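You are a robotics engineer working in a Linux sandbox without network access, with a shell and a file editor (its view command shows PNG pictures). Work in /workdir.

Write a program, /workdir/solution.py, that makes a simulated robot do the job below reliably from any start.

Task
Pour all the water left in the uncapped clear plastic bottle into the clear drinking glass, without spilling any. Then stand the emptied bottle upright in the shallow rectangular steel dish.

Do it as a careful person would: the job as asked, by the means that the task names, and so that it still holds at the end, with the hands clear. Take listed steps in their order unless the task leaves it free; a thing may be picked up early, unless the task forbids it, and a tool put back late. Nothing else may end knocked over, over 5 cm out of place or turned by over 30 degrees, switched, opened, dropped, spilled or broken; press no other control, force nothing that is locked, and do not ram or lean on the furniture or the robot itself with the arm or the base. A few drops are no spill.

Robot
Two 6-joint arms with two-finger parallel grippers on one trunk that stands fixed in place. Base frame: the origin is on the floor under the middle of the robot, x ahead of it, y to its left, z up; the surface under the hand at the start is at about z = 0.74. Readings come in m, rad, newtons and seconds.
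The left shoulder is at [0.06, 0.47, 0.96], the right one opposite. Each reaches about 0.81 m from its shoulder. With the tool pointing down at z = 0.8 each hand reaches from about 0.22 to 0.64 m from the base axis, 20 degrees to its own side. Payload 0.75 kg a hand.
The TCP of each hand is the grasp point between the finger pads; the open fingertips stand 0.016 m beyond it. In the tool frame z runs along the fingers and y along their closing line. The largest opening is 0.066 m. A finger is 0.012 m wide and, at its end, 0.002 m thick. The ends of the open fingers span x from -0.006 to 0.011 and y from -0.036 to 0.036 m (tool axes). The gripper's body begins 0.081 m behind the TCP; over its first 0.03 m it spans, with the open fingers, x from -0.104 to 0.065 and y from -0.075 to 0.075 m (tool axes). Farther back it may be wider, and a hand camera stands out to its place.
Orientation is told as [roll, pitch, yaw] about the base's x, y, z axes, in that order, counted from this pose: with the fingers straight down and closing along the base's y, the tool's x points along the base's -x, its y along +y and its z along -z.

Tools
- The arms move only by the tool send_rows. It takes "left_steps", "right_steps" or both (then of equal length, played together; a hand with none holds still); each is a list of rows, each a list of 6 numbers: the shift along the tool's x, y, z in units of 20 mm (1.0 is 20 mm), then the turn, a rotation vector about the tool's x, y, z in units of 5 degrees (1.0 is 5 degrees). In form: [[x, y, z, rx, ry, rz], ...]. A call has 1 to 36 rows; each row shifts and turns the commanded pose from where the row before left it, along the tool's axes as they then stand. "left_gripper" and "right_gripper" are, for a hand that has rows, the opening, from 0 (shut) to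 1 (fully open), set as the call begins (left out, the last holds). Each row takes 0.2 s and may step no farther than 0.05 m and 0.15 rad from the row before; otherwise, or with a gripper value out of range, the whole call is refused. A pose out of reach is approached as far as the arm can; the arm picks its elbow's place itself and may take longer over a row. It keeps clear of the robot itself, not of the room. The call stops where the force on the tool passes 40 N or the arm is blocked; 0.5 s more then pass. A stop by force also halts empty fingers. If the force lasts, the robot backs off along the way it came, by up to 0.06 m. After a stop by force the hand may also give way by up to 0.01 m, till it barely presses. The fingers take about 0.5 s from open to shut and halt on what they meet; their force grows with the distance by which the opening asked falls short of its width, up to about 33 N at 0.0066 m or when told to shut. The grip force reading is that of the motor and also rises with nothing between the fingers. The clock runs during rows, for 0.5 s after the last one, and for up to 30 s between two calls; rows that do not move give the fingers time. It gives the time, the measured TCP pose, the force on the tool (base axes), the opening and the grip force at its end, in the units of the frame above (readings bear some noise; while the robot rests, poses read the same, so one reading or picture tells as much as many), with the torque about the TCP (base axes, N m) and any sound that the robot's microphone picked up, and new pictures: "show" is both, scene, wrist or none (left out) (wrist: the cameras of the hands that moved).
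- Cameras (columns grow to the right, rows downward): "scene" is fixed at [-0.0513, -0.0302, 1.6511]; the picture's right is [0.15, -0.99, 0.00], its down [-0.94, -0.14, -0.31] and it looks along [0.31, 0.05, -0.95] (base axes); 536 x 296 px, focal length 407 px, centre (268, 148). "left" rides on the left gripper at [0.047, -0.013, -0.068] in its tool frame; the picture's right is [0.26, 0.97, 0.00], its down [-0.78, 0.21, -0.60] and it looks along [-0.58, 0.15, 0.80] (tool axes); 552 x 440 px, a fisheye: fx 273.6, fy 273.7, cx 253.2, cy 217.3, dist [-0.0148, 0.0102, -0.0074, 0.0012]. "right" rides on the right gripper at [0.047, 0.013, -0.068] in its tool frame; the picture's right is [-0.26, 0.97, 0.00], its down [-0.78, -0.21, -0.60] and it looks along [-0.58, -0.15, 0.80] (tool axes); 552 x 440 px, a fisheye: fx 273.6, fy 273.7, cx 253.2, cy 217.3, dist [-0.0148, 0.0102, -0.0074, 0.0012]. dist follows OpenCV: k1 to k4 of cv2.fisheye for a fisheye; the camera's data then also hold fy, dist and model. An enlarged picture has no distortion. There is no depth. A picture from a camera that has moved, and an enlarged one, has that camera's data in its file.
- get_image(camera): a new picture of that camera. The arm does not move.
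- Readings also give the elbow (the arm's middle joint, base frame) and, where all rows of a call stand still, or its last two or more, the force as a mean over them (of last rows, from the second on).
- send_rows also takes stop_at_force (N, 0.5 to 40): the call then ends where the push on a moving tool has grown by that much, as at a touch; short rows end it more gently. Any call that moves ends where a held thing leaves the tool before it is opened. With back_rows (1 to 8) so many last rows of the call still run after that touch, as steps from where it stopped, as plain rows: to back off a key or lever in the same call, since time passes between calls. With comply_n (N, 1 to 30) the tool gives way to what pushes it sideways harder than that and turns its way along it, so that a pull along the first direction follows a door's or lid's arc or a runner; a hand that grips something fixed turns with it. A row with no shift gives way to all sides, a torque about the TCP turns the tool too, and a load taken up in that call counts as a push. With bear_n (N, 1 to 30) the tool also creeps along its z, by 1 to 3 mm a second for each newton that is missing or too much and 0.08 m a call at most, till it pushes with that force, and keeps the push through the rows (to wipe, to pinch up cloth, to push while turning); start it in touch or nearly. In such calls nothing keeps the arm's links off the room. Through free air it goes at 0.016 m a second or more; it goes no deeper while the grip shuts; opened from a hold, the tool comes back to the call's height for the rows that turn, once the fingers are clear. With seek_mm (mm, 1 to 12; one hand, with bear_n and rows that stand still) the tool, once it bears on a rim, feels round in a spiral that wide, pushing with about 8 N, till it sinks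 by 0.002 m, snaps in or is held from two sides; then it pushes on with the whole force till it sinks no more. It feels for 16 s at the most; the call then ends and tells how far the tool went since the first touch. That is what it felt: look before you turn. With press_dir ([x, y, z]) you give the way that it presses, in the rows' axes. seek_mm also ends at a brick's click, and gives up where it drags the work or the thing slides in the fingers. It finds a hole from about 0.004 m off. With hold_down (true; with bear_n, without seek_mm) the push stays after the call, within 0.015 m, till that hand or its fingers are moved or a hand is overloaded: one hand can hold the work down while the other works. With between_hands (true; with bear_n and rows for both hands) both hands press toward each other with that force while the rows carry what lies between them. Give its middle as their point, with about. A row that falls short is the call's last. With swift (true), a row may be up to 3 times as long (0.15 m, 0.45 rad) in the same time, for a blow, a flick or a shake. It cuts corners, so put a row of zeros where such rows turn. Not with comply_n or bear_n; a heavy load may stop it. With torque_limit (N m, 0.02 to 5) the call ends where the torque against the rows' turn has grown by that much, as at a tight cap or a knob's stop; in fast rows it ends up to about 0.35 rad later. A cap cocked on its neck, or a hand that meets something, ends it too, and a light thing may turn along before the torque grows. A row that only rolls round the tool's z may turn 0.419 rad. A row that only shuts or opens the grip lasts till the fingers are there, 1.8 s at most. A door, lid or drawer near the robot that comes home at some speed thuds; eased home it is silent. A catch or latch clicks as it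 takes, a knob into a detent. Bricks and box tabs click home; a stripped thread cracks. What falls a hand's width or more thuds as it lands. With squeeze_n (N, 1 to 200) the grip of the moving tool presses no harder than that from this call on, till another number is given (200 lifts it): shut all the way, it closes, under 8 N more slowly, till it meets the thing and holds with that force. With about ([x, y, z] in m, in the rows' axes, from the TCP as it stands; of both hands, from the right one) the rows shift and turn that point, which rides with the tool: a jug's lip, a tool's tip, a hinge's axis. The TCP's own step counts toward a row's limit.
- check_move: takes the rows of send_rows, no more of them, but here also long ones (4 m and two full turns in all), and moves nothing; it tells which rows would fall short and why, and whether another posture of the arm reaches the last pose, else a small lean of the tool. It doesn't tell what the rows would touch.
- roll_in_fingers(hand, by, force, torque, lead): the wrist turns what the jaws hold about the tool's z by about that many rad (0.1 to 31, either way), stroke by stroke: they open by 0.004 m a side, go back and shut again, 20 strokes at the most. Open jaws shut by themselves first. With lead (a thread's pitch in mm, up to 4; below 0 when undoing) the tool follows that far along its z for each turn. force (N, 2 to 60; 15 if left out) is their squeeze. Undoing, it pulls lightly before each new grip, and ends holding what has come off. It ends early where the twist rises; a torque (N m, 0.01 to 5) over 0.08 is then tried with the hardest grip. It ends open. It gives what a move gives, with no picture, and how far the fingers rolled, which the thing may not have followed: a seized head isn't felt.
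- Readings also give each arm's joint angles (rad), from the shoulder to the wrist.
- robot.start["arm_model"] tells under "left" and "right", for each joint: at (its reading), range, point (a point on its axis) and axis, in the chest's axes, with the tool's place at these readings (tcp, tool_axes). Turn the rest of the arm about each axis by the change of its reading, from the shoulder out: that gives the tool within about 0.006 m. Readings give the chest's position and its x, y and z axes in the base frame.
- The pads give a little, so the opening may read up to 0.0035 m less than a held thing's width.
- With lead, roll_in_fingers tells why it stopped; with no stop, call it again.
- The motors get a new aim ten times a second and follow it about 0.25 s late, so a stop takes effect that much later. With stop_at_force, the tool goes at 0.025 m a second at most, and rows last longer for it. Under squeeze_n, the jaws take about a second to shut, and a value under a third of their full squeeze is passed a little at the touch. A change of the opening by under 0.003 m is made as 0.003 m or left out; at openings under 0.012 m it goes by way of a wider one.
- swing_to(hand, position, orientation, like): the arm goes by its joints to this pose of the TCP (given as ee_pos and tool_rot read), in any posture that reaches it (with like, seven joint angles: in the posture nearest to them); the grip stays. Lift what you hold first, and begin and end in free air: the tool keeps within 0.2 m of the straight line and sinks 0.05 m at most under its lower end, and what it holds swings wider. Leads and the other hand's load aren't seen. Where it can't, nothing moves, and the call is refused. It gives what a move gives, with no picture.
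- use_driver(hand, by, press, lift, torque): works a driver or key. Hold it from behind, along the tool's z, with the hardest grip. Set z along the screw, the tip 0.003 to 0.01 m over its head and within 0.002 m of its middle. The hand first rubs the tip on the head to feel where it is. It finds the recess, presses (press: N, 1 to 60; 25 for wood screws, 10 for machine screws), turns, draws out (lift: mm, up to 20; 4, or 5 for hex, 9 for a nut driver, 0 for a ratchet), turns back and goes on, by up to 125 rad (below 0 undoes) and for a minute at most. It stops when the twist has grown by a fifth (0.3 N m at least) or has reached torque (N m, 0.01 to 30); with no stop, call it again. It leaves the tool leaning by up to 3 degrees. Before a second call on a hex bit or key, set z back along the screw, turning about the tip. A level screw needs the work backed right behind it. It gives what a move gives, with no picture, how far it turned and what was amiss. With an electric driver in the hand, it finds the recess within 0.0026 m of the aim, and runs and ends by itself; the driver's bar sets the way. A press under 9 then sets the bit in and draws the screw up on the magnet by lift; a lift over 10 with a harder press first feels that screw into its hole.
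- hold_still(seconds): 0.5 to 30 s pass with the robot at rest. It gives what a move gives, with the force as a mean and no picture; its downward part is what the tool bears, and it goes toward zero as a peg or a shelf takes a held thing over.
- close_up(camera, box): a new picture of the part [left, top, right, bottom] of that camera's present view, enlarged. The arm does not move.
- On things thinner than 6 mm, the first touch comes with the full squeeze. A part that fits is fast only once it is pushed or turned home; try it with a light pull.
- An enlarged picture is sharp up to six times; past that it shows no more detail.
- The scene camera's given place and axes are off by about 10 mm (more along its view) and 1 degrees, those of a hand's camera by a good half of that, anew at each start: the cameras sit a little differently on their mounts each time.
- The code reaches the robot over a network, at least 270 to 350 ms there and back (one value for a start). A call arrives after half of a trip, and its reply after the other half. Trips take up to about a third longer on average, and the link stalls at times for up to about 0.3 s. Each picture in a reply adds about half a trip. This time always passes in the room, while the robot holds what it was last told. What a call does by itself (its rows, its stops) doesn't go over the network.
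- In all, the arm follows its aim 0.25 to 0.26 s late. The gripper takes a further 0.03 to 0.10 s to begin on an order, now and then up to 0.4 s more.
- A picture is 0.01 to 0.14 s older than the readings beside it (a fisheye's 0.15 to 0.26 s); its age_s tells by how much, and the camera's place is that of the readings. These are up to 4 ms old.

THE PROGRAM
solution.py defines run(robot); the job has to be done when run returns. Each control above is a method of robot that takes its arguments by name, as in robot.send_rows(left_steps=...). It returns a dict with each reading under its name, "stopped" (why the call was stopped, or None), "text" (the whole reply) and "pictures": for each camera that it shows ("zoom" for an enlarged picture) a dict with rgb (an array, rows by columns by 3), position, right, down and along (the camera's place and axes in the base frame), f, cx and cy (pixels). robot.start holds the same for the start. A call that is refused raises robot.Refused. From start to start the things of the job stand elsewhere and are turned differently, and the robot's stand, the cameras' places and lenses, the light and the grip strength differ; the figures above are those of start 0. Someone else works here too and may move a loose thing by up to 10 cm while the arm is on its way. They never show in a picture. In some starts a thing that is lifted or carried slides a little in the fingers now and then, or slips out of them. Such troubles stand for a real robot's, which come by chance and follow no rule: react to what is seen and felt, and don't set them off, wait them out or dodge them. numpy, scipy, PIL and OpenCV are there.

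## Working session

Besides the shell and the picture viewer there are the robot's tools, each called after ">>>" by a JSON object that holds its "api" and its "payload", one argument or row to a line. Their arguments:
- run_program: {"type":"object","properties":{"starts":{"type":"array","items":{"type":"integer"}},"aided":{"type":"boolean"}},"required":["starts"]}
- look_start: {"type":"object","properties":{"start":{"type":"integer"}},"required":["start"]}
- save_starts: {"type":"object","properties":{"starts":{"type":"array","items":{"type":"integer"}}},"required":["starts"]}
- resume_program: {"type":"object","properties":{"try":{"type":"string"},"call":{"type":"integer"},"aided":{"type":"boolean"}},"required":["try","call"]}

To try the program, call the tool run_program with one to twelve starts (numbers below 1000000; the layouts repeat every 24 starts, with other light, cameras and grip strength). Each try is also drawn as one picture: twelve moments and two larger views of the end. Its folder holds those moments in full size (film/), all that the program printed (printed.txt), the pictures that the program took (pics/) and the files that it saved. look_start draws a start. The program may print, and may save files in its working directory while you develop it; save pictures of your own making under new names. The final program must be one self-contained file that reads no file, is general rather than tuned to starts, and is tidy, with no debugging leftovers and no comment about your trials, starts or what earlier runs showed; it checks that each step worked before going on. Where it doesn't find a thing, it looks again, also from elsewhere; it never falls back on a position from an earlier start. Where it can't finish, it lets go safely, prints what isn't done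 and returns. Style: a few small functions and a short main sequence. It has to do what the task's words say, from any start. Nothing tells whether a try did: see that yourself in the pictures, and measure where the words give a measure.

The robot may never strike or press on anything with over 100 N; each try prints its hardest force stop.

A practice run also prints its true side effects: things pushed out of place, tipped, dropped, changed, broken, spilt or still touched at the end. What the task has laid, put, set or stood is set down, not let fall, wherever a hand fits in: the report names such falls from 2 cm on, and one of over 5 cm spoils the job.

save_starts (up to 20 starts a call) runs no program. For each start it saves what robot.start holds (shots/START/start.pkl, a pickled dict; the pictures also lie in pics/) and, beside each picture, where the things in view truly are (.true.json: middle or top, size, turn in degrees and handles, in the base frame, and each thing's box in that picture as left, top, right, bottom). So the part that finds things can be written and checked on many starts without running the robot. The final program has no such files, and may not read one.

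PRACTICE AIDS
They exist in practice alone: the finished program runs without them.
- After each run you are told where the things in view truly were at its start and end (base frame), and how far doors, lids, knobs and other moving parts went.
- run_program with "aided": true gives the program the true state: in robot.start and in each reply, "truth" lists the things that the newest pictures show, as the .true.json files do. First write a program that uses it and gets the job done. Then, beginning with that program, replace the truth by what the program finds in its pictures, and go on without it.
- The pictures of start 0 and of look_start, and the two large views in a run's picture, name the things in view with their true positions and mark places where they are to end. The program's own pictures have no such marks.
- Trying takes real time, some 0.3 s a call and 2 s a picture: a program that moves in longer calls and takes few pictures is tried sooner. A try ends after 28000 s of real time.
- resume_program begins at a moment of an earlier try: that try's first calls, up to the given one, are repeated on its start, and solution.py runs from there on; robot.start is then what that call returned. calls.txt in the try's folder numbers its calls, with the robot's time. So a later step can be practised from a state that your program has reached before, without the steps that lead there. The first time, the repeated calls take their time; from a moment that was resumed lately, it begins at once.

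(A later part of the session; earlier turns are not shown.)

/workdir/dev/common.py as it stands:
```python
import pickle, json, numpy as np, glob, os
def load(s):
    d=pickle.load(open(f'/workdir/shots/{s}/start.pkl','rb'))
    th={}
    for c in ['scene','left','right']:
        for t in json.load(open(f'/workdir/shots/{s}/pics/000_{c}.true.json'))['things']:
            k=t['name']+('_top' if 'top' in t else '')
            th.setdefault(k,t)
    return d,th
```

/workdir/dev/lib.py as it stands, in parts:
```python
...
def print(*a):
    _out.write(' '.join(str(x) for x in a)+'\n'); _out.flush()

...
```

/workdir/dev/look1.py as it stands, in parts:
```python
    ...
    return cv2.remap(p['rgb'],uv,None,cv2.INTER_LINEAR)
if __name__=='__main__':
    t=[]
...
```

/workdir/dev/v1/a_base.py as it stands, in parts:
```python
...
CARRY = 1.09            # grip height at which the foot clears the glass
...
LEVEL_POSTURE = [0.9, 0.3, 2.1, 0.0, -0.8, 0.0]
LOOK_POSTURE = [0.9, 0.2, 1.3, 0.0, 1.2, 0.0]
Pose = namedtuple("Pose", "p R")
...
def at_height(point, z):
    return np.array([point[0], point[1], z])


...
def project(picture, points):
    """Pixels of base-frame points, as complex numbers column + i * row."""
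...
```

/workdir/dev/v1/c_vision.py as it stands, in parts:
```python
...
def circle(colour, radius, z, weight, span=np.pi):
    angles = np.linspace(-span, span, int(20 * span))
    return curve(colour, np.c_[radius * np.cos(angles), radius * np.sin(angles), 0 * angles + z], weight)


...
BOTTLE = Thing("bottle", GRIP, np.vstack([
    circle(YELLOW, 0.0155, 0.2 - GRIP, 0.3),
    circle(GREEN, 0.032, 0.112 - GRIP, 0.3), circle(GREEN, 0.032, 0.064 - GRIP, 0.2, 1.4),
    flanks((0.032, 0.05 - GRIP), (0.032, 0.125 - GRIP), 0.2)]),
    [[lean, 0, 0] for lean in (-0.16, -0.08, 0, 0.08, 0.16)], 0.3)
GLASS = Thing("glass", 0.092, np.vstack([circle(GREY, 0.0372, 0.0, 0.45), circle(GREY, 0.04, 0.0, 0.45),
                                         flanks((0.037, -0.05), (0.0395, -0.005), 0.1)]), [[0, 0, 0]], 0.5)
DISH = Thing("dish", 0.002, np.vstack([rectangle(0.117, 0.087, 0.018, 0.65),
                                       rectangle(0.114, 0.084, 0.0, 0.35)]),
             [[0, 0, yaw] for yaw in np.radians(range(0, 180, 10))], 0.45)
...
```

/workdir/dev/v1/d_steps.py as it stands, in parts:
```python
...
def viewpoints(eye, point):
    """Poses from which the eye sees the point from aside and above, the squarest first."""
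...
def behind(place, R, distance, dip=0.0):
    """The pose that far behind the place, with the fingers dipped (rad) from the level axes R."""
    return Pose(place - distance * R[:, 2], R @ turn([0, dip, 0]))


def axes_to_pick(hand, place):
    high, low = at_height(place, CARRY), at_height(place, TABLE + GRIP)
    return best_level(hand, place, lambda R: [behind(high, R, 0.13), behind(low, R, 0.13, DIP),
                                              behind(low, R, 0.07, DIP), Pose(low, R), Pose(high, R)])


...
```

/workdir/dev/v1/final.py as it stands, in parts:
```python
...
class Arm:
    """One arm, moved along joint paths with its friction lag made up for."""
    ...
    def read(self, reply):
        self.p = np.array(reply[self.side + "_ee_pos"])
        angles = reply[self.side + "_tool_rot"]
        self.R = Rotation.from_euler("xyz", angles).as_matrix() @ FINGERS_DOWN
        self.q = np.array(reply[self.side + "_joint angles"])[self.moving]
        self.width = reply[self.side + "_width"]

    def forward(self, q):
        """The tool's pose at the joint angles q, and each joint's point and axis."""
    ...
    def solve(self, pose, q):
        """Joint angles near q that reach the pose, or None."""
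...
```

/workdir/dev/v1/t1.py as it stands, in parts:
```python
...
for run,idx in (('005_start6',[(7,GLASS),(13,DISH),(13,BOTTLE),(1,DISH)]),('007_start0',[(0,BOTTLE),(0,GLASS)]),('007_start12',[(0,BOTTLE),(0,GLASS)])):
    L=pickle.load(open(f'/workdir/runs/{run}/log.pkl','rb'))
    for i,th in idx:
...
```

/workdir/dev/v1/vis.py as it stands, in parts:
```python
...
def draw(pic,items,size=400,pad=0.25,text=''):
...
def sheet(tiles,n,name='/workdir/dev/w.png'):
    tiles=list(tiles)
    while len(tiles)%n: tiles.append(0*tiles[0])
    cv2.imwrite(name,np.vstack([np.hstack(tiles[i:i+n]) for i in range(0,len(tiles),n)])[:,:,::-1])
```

```bash
cd /workdir/runs; for s in 1 12 19; do echo == $s; grep -v "^  File\|^    \S\|^           \|^        ~" 008_start$s/out.txt | cut -c1-200 | head -130; done
```

```text
== 1
   1.9 l _run_module_as_main/_run_code/fingers      [0.379 0.261 1.039] w 0.0  [0.285, 0.097, 0.846] 0 0.74 
   3.9 r _run_module_as_main/_run_code/fingers      [ 0.287 -0.045  1.083] w 0.0  [0.285, 0.097, 0.846] 0 0.74 
   7.0 l _run_code/survey/watch/swing               [0.352 0.439 1.073] w 0.0  [0.285, 0.097, 0.846] 0 0.74 
   spot 0 _run_module_as_main/_run_code/survey left bottle None None off None 2.1s
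   spot 1 _run_module_as_main/_run_code/survey left glass [0.372 0.347 0.827] [-0.028  0.034  0.999] off [ 0.007  0.001 -0.005] 1.2s
   spot 2 _run_module_as_main/_run_code/survey left dish None None off None 1.9s
  18.4 r _run_code/survey/watch/swing               [ 0.354 -0.436  1.071] w 0.0  [0.285, 0.097, 0.846] 0 0.74 
   spot 3 _run_module_as_main/_run_code/survey right dish [ 0.421 -0.14   0.739] [0.085 0.043 0.995] off [-0.043 -0.025 -0.003] 1.8s
  23.4 r pick_up/find/watch/swing                   [ 0.285 -0.142  1.124] w 0.0  [0.285, 0.097, 0.846] 0 0.74 
   spot 4 _run_module_as_main/_run_code/pick_up/find right bottle [0.277 0.089 0.894] [-0.05   0.052  0.997] off [-0.008 -0.008 -0.026] 1.4s
  30.4 l _run_module_as_main/_run_code/pick_up/swing [0.306 0.226 1.089] w 0.0  [0.285, 0.097, 0.846] 0 0.74 
  33.3 l _run_code/pick_up/fingers                  [0.306 0.226 1.088] w 0.0655  [0.285, 0.097, 0.846] 0 0.74 
   spot 5 _run_module_as_main/_run_code/pick_up right bottle [0.277 0.088 0.895] [-0.049  0.051  0.998] off [-0.008 -0.009 -0.025] 1.1s
  38.2 l pick_up/close_in/move/follow/follow        [0.307 0.226 0.92 ] w 0.0655  [0.285, 0.097, 0.846] 0 0.74 
   spot 6 _run_module_as_main/_run_code/pick_up/close_in left bottle [0.274 0.098 0.924] [-0.004  0.044  0.999] off [-0.011  0.001  0.004] 2.0s
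  43.0 l pick_up/close_in/move/follow/follow        [0.284 0.168 0.923] w 0.0655  [0.285, 0.097, 0.846] 0 0.74 
   spot 7 _run_module_as_main/_run_code/pick_up/close_in left bottle [0.274 0.096 0.922] [-0.004  0.029  1.   ] off [-0.01  -0.005  0.002] 1.2s
  47.4 l pick_up/close_in/move/follow/follow        [0.281 0.146 0.92 ] w 0.0655  [0.285, 0.097, 0.846] 0 0.74 
  49.6 l pick_up/close_in/move/follow/follow        [0.273 0.093 0.921] w 0.0655  [0.285, 0.097, 0.846] 0 0.74 
  51.5 l pick_up/clasp/fingers                      [0.274 0.092 0.922] w 0.036  [0.282, 0.097, 0.847] 2 0.739 
  53.7 l pick_up/move/follow/follow                 [0.272 0.092 0.958] w 0.036  [0.279, 0.098, 0.883] 1 0.776 
         err [-2.  0. -4.] lag [-0.036  0.001]
  56.6 l pick_up/move/follow/follow                 [0.275 0.092 1.091] w 0.0295  [0.283, 0.098, 1.008] 1 0.901 
  61.5 l pour/tip/move/follow/follow                [0.376 0.352 1.085] w 0.0256  [0.378, 0.358, 0.996] 2 0.889 
  66.1 l pour/tip/follow/follow                     [0.405 0.368 0.965] w 0.0252  [0.474, 0.411, 0.922] 63 0.837 
Traceback (most recent call last):
<run_path>.Failed: the glass was not found again

== 12
   1.9 l _run_module_as_main/_run_code/fingers      [0.354 0.224 1.079] w 0.0  [0.402, 0.102, 0.846] 0 0.74 
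   4.0 r _run_module_as_main/_run_code/fingers      [ 0.344 -0.082  1.037] w 0.0  [0.402, 0.102, 0.846] 0 0.74 
   7.0 l _run_code/survey/watch/swing               [0.352 0.439 1.072] w 0.0  [0.402, 0.102, 0.846] 0 0.74 
   spot 0 _run_module_as_main/_run_code/survey left bottle None None off None 2.2s
   spot 1 _run_module_as_main/_run_code/survey left glass None None off None 1.1s
   spot 2 _run_module_as_main/_run_code/survey left dish [ 0.574 -0.211  0.671] [-0.076 -0.083  0.994] off [ 0.262  0.001 -0.071] 1.9s
  18.5 r _run_code/survey/watch/swing               [ 0.353 -0.442  1.073] w 0.0  [0.402, 0.102, 0.846] 0 0.74 
   spot 3 _run_module_as_main/_run_code/survey right dish [ 0.303 -0.195  0.736] [ 0.058 -0.002  0.998] off [-0.009  0.017 -0.006] 2.0s
  23.5 r pick_up/find/watch/swing                   [ 0.402 -0.141  1.124] w 0.0  [0.402, 0.102, 0.846] 0 0.74 
   spot 4 _run_module_as_main/_run_code/pick_up/find right bottle [0.407 0.114 0.914] [ 0.052 -0.009  0.999] off [ 0.005  0.012 -0.006] 1.5s
Traceback (most recent call last):
Refused: it found no way there; nothing moved

== 19
   1.9 l _run_module_as_main/_run_code/fingers      [0.327 0.136 1.038] w 0.0  [0.432, -0.005, 0.846] 0 0.74 
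   4.0 r _run_module_as_main/_run_code/fingers      [ 0.326 -0.138  1.038] w 0.0  [0.432, -0.005, 0.846] 0 0.74 
   7.2 l _run_code/survey/watch/swing               [0.354 0.438 1.075] w 0.0  [0.432, -0.005, 0.846] 0 0.74 
   spot 0 _run_module_as_main/_run_code/survey left bottle None None off None 2.2s
   spot 1 _run_module_as_main/_run_code/survey left glass None None off None 1.2s
   spot 2 _run_module_as_main/_run_code/survey left dish None None off None 1.8s
  19.0 r _run_code/survey/watch/swing               [ 0.353 -0.437  1.072] w 0.0  [0.432, -0.005, 0.846] 0 0.74 
   spot 3 _run_module_as_main/_run_code/survey right dish [ 0.431 -0.225  0.774] [-0.026 -0.035  0.999] off [0.005 0.025 0.032] 1.9s
  23.6 r pick_up/find/watch/swing                   [ 0.43  -0.243  1.124] w 0.0  [0.432, -0.005, 0.846] 0 0.74 
   spot 4 _run_module_as_main/_run_code/pick_up/find right bottle [0.422 0.006 0.946] [-0.007 -0.056  0.998] off [-0.01   0.011  0.026] 1.5s
  30.0 l _run_module_as_main/_run_code/pick_up/swing [0.372 0.111 1.087] w 0.0  [0.432, -0.005, 0.846] 0 0.74 
  32.1 l _run_code/pick_up/fingers                  [0.371 0.111 1.086] w 0.0661  [0.432, -0.005, 0.846] 0 0.74 
   spot 5 _run_module_as_main/_run_code/pick_up right bottle [0.423 0.004 0.947] [-0.006 -0.056  0.998] off [-0.009  0.009  0.027] 1.1s
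  37.3 l pick_up/close_in/move/follow/follow        [0.367 0.111 0.915] w 0.0661  [0.432, -0.005, 0.846] 0 0.74 
         err [-3.  1. -5.] lag [-0.028 -0.008]
   spot 6 _run_module_as_main/_run_code/pick_up/close_in left bottle [0.431 0.003 0.931] [-0.003  0.072  0.997] off [-0.001  0.008  0.011] 2.1s
  42.1 l pick_up/close_in/move/follow/follow        [0.399 0.067 0.931] w 0.0661  [0.432, -0.005, 0.846] 0 0.74 
   spot 7 _run_module_as_main/_run_code/pick_up/close_in left bottle [ 0.428 -0.     0.929] [0.013 0.059 0.998] off [-0.004 -0.001  0.009] 1.2s
  46.8 l pick_up/close_in/move/follow/follow        [0.403 0.044 0.926] w 0.0661  [0.432, -0.005, 0.846] 0 0.74 
  49.1 l pick_up/close_in/move/follow/follow        [ 0.43  -0.003  0.93 ] w 0.0661  [0.432, -0.005, 0.846] 0 0.74 
  51.0 l pick_up/clasp/fingers                      [ 0.43  -0.004  0.93 ] w 0.0346  [0.427, -0.008, 0.847] 3 0.739 
  53.2 l pick_up/move/follow/follow                 [ 0.432 -0.003  0.958] w 0.0346  [0.429, -0.006, 0.875] 2 0.767 
         err [  2.   1. -12.] lag [-0.05  -0.001]
  56.1 l pick_up/move/follow/follow                 [ 0.429 -0.004  1.091] w 0.0346  [0.43, -0.008, 1.008] 3 0.899 
  59.4 l pour/tip/move/follow/follow                [0.401 0.155 1.092] w 0.0346  [0.401, 0.153, 1.011] 5 0.901 
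         err [-2.  1.  8.] lag [-0.032 -0.001]
  64.2 l pour/tip/follow/follow                     [0.424 0.177 0.966] w 0.0344  [0.469, 0.216, 0.934] 72 0.869 
  65.7 r pour/find/watch/swing                      [ 0.39  -0.09   1.179] w 0.0  [0.469, 0.216, 0.933] 72 0.868 
   spot 8 _run_module_as_main/_run_code/pour/find right glass [0.377 0.156 0.852] [-0.005 -0.05   0.999] off [-0.015  0.012  0.02 ] 1.0s
   spot 9 _run_module_as_main/_run_code/pour/measure right glass [0.377 0.156 0.852] [-0.005 -0.052  0.999] off [-0.015  0.012  0.02 ] 1.0s
   spot 10 _run_module_as_main/_run_code/pour/measure right bottle [0.403 0.189 0.968] [-0.662 -0.697  0.276] off [-0.015  0.022  0.013] 1.2s
  73.7 l pour/tip/move/follow/follow                [0.428 0.186 0.975] w 0.0344  [0.471, 0.224, 0.937] 67 0.864 
  75.0 l pour/tip/follow/follow                     [0.431 0.188 0.979] w 0.0344  [0.474, 0.225, 0.941] 67 0.868 
   spot 11 _run_module_as_main/_run_code/pour/measure right glass [0.378 0.155 0.852] [-0.003 -0.053  0.999] off [-0.014  0.011  0.02 ] 1.1s
   spot 12 _run_module_as_main/_run_code/pour/measure right bottle [0.412 0.201 0.984] [-0.645 -0.675  0.357] off [-0.016  0.025  0.012] 1.1s
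  80.6 l pour/tip/move/follow/follow                [0.43  0.189 0.976] w 0.0344  [0.474, 0.227, 0.94] 69 0.87 
  81.9 l pour/tip/follow/follow                     [0.427 0.188 0.973] w 0.0344  [0.471, 0.227, 0.937] 68 0.866 
   spot 13 _run_module_as_main/_run_code/pour/measure right glass [0.378 0.155 0.852] [-0.005 -0.045  0.999] off [-0.014  0.011  0.02 ] 1.0s
   spot 14 _run_module_as_main/_run_code/pour/measure right bottle [0.407 0.201 0.976] [-0.647 -0.683  0.339] off [-0.016  0.023  0.013] 1.1s
  87.5 l pour/tip/move/follow/follow                [0.428 0.186 0.977] w 0.0344  [0.472, 0.224, 0.94] 69 0.87 
  90.3 l pour/tip/follow/follow                     [0.429 0.187 0.928] w 0.0344  [0.477, 0.227, 0.911] 84 0.868 
   spot 15 _run_module_as_main/_run_code/pour/measure right glass [0.377 0.155 0.852] [ 0.    -0.047  0.999] off [-0.015  0.011  0.02 ] 1.1s
   spot 16 _run_module_as_main/_run_code/pour/measure right bottle [0.407 0.193 0.937] [-0.7   -0.712  0.062] off [-0.019  0.019  0.018] 1.2s
  95.9 l pour/tip/move/follow/follow                [0.427 0.191 0.927] w 0.0344  [0.475, 0.231, 0.909] 84 0.864 
 100.2 l pour/tip/follow/follow                     [0.43  0.193 0.908] w 0.0344  [0.479, 0.233, 0.905] 95 0.862 
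   spot 17 _run_module_as_main/_run_code/pour/measure right glass [0.377 0.156 0.851] [-0.001 -0.052  0.999] off [-0.015  0.012  0.019] 1.1s
   spot 18 _run_module_as_main/_run_code/pour/measure right bottle [0.407 0.2   0.917] [-0.7   -0.703 -0.128] off [-0.019  0.02   0.018] 1.2s
 106.0 l pour/tip/move/follow/follow                [0.429 0.192 0.909] w 0.0342  [0.477, 0.232, 0.906] 96 0.862 
 110.8 l pour/tip/follow/follow                     [0.43  0.19  0.919] w 0.0338  [0.476, 0.227, 0.932] 108 0.866 
   spot 19 _run_module_as_main/_run_code/pour/measure right glass [0.377 0.155 0.852] [-0.001 -0.053  0.999] off [-0.015  0.011  0.02 ] 1.1s
   spot 20 _run_module_as_main/_run_code/pour/measure right bottle [0.407 0.196 0.928] [-0.67  -0.66  -0.339] off [-0.019  0.019  0.019] 1.3s
 116.5 l pour/tip/move/follow/follow                [0.427 0.189 0.918] w 0.0338  [0.474, 0.226, 0.931] 108 0.866 
 120.2 l pour/tip/follow/follow                     [0.428 0.189 0.923] w 0.0338  [0.47, 0.222, 0.949] 120 0.866 
   spot 21 _run_module_as_main/_run_code/pour/measure right glass [0.378 0.155 0.852] [-0.003 -0.047  0.999] off [-0.014  0.011  0.02 ] 1.2s
   spot 22 _run_module_as_main/_run_code/pour/measure right bottle [0.406 0.196 0.932] [-0.616 -0.584 -0.528] off [-0.019  0.02   0.02 ] 1.3s
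 126.1 l pour/tip/move/follow/follow                [0.426 0.189 0.923] w 0.0338  [0.468, 0.221, 0.95] 120 0.867 
 129.0 l pour/tip/follow/follow                     [0.422 0.185 0.931] w 0.0338  [0.459, 0.212, 0.97] 132 0.873 
   spot 23 _run_module_as_main/_run_code/pour/measure right glass [0.378 0.156 0.851] [ 0.007 -0.054  0.998] off [-0.014  0.012  0.019] 1.0s
   spot 24 _run_module_as_main/_run_code/pour/measure right bottle [0.401 0.186 0.943] [-0.541 -0.501 -0.676] off [-0.02   0.014  0.022] 1.2s
 134.6 l pour/tip/move/follow/follow                [0.422 0.186 0.932] w 0.0338  [0.458, 0.212, 0.971] 132 0.874 
 135.9 l pour/tip/follow/follow                     [0.421 0.185 0.931] w 0.0338  [0.458, 0.212, 0.969] 132 0.873 
 138.7 r _run_module_as_main/_run_code/pour         [ 0.392 -0.087  1.177] w 0.0  [0.457, 0.211, 0.968] 132 0.871 
 140.0 l pour/tip/move/follow/follow                [0.419 0.183 0.928] w 0.0338  [0.456, 0.21, 0.967] 132 0.87 
 147.9 l pour/tip/follow/follow                     [0.406 0.167 1.096] w 0.0337  [0.402, 0.163, 1.015] 2 0.907 
 149.6 r _run_module_as_main/_run_code/watch/swing  [ 0.432 -0.238  1.126] w 0.0  [0.403, 0.162, 1.016] 2 0.908 
 152.5 l put_back/move/follow/follow                [ 0.427 -0.005  1.085] w 0.0337  [0.427, -0.009, 1.002] 3 0.894 
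         err [-3. -2. -5.] lag [-0.03  -0.003]
 155.4 l put_back/move/follow/follow                [ 0.432 -0.004  0.967] w 0.0337  [0.429, -0.009, 0.883] 2 0.775 
 156.7 l put_back/touch_down/follow/follow          [ 0.431 -0.003  0.962] w 0.0337  [0.428, -0.008, 0.878] 2 0.77 
 157.9 l put_back/touch_down/follow/follow          [ 0.433 -0.003  0.956] w 0.0337  [0.43, -0.008, 0.872] 2 0.764 
 159.2 l put_back/touch_down/follow/follow          [ 0.431 -0.004  0.95 ] w 0.0337  [0.428, -0.009, 0.867] 2 0.759 
 160.5 l put_back/touch_down/follow/follow          [ 0.433 -0.003  0.945] w 0.0337  [0.43, -0.009, 0.861] 2 0.753 
 161.7 l put_back/touch_down/follow/follow          [ 0.43  -0.004  0.938] w 0.0337  [0.427, -0.01, 0.855] 2 0.746 
 163.0 l put_back/touch_down/follow/follow          [ 0.433 -0.003  0.933] w 0.0337  [0.429, -0.009, 0.849] 2 0.742 
 164.3 l put_back/touch_down/follow/follow          [ 0.431 -0.006  0.931] w 0.0337  [0.428, -0.01, 0.847] 2 0.739 
         err [-1. -2.  6.] lag [-0.03 -0.  ]
 166.2 l put_back/let_go/fingers                    [ 0.431 -0.006  0.928] w 0.0657  [0.432, -0.009, 0.847] 0 0.74 
 168.5 l put_back/let_go/move/follow/follow         [0.401 0.046 0.924] w 0.0657  [0.432, -0.008, 0.846] 0 0.74 
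         err [-2. -2. -4.] lag [-0.04 -0.  ]
 171.4 l put_back/let_go/move/follow/follow         [0.401 0.047 1.093] w 0.0657  [0.432, -0.008, 0.846] 0 0.74 
         err [0. 2. 3.] lag [-0.03 -0.  ]
 173.5 l _run_module_as_main/_run_code/fingers      [0.401 0.047 1.095] w 0.0  [0.432, -0.008, 0.846] 0 0.74 
 177.1 l pick_up/find/watch/swing                   [0.434 0.232 1.13 ] w 0.0  [0.432, -0.008, 0.846] 0 0.74 
   spot 25 _run_module_as_main/_run_code/pick_up/find left bottle [ 0.441 -0.018  0.936] [-0.018  0.043  0.999] off [ 0.009 -0.01   0.016] 1.5s
 183.2 r _run_module_as_main/_run_code/pick_up/swing [ 0.348 -0.111  1.091] w 0.0  [0.432, -0.008, 0.846] 0 0.74 
 185.3 r _run_code/pick_up/fingers                  [ 0.347 -0.11   1.093] w 0.0659  [0.432, -0.008, 0.846] 0 0.74 
   spot 26 _run_module_as_main/_run_code/pick_up left bottle [ 0.44  -0.019  0.936] [-0.018  0.04   0.999] off [ 0.008 -0.011  0.016] 1.2s
 190.5 r pick_up/close_in/move/follow/follow        [ 0.354 -0.109  0.923] w 0.0659  [0.432, -0.008, 0.846] 0 0.74 
         err [4. 1. 3.] lag [-0.03  -0.004]
   spot 27 _run_module_as_main/_run_code/pick_up/close_in right bottle [ 0.441 -0.027  0.928] [-0.049  0.001  0.999] off [ 0.009 -0.019  0.008] 2.4s
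 195.7 r pick_up/close_in/move/follow/follow        [ 0.394 -0.081  0.927] w 0.0659  [0.432, -0.008, 0.846] 0 0.74 
         err [-3.  1. -0.] lag [-0.03  -0.003]
   spot 28 _run_module_as_main/_run_code/pick_up/close_in right bottle [ 0.444 -0.024  0.928] [-0.013  0.029  1.   ] off [ 0.016 -0.016  0.008] 1.2s
 200.3 r pick_up/close_in/move/follow/follow        [ 0.415 -0.065  0.929] w 0.0659  [0.432, -0.008, 0.846] 0 0.74 
 202.6 r pick_up/close_in/move/follow/follow        [ 0.447 -0.021  0.926] w 0.0659  [0.432, -0.008, 0.846] 0 0.74 
 204.6 r pick_up/clasp/fingers                      [ 0.447 -0.02   0.926] w 0.0277  [0.432, -0.008, 0.847] 0 0.74 
 206.5 r pick_up/clasp/fingers                      [ 0.447 -0.02   0.926] w 0.0657  [0.432, -0.008, 0.846] 0 0.74 
 208.2 r pick_up/clasp/move/follow/follow           [ 0.446 -0.021  0.915] w 0.0657  [0.432, -0.008, 0.846] 0 0.74 
 210.1 r pick_up/clasp/fingers                      [ 0.447 -0.02   0.914] w 0.0355  [0.432, -0.008, 0.847] 0 0.74 
 212.4 r pick_up/move/follow/follow                 [ 0.444 -0.019  0.945] w 0.0355  [0.43, -0.009, 0.877] 1 0.77 
         err [ -3.   1. -10.] lag [-0.044 -0.004]
 215.5 r pick_up/move/follow/follow                 [ 0.446 -0.021  1.091] w 0.0355  [0.435, -0.012, 1.023] 1 0.916 
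Traceback (most recent call last):
Refused: it found no way there; nothing moved
```

```bash
cd /workdir/dev/v1 && cat > plan2.py <<'EOF'
from vis import *
exec(open('d_steps.py').read())
np.set_printoptions(precision=2,suppress=True,linewidth=220)
class Rb: pass
for s in (1,12,19):
    d,th=load(s); r=Rb(); r.start=d; L,Rt=Arm(r,'left'),Arm(r,'right')
    b,g,di=[np.array(th[k]['centre']) for k in ('water bottle','tumbler','steel parts dish')]
    v=next(viewpoints(L,np.array([0.35,0.2,0.8]))); q0=L.solve(v,LOOK_POSTURE)
    R,e=axes_to_pick(L,b); q1=L.solve(behind(at_height(b,CARRY),R,0.13),LEVEL_POSTURE)
    print(s,q0,q1,e,np.array([L.forward(q0+(q1-q0)*k)[0].p for k in np.linspace(0,1,7)]).T)
    for P in (at_height(b,0.85),at_height(di,0.84)):
        v=next(viewpoints(Rt,P)); print('  R',Rt.solve(v,LOOK_POSTURE))
EOF
python plan2.py; cat /workdir/runs/008_start12/calls.txt | tail -3 | cut -c1-400
```

```text
1 [-0.29 -0.19  1.84  0.61  1.68 -2.11] [ 0.17 -0.08  2.27 -1.56 -1.56  0.95] 0.27365145038348215 [[0.35 0.42 0.49 0.54 0.54 0.45 0.31]
 [0.44 0.5  0.54 0.5  0.39 0.27 0.23]
 [1.08 1.03 1.04 1.09 1.12 1.11 1.09]]
  R [ 0.76 -0.16  1.65  0.47  1.22 -1.14]
  R [ 0.    0.16  1.3   0.64  1.66 -1.76]
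12 [-0.29 -0.19  1.84  0.61  1.67 -2.11] [ 0.17 -0.1   2.3  -1.33 -1.25  0.91] 0.4 [[0.35 0.41 0.47 0.53 0.54 0.49 0.37]
 [0.44 0.49 0.53 0.51 0.43 0.31 0.23]
 [1.08 1.03 1.02 1.06 1.09 1.1  1.09]]
  R [ 0.56  0.16  1.26  0.54  1.38 -1.28]
  R [-0.38 -0.29  1.8   0.61  1.84 -2.11]
19 [-0.29 -0.19  1.83  0.61  1.68 -2.11] [ 0.7  -0.07  2.25 -0.6  -0.71  0.48] 0.4 [[0.35 0.4  0.45 0.49 0.5  0.46 0.37]
 [0.44 0.43 0.42 0.38 0.3  0.2  0.11]
 [1.08 1.03 1.01 1.02 1.04 1.07 1.09]]
  R [ 0.29  0.1   1.34  0.6   1.51 -1.52]
  R [-0.35  0.1   1.37  0.62  1.85 -2.06]
13 23.5 s swing_to
14 23.8 s get_image
15 25.5 s close_up
```

```bash
cd /workdir/dev/v1 && cat > show.py <<'EOF'
from vis import *
TH={t.name:t for t in (BOTTLE,GLASS,DISH)}
def tile(run,i,k,size=400,crop=True):
    L=pickle.load(open(f'/workdir/runs/{run}/log.pkl','rb'))[i]; pic=L['pics'][min(k,len(L['pics'])-1)]
    items=[(TH[L['thing']],Pose(*L['got']))] if L['got'] else []
    if k==0 or not items:
        im=np.zeros((552,552,3),np.uint8); h,w=pic['rgb'].shape[:2]; im[:h,:w]=pic['rgb']
        for t,P in items:
            for z in project(pic,P.p+t.outline[::2,:3]@P.R.T): cv2.circle(im,(int(z.real),int(z.imag)),1,(255,0,255),-1)
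        im=cv2.resize(im,(size,size),interpolation=cv2.INTER_AREA); cv2.putText(im,f"{run} {i} {L['thing']}",(3,size-5),0,0.45,(255,255,0),1); return im
    return draw(pic,items,size,0.1,f"{run} {i} {L['thing']}")
if __name__=='__main__':
    items=eval(sys.argv[1]); n=int(sys.argv[2]) if len(sys.argv)>2 else 4
    sheet([tile(r,i,k,1600//n) for r,i,k in items],n)
EOF
python show.py "[('008_start12',1,0),('008_start12',2,1),('008_start19',1,0),('008_start19',3,0),('008_start19',4,0),('008_start19',6,0),('008_start19',7,0),('008_start19',7,1),('008_start19',8,0),('008_start19',10,1),('008_start19',18,1),('008_start19',24,0),('008_start19',24,1),('008_start19',28,0),('008_start19',28,1),('008_start1',3,1)]"
```

```text
(no output)
```

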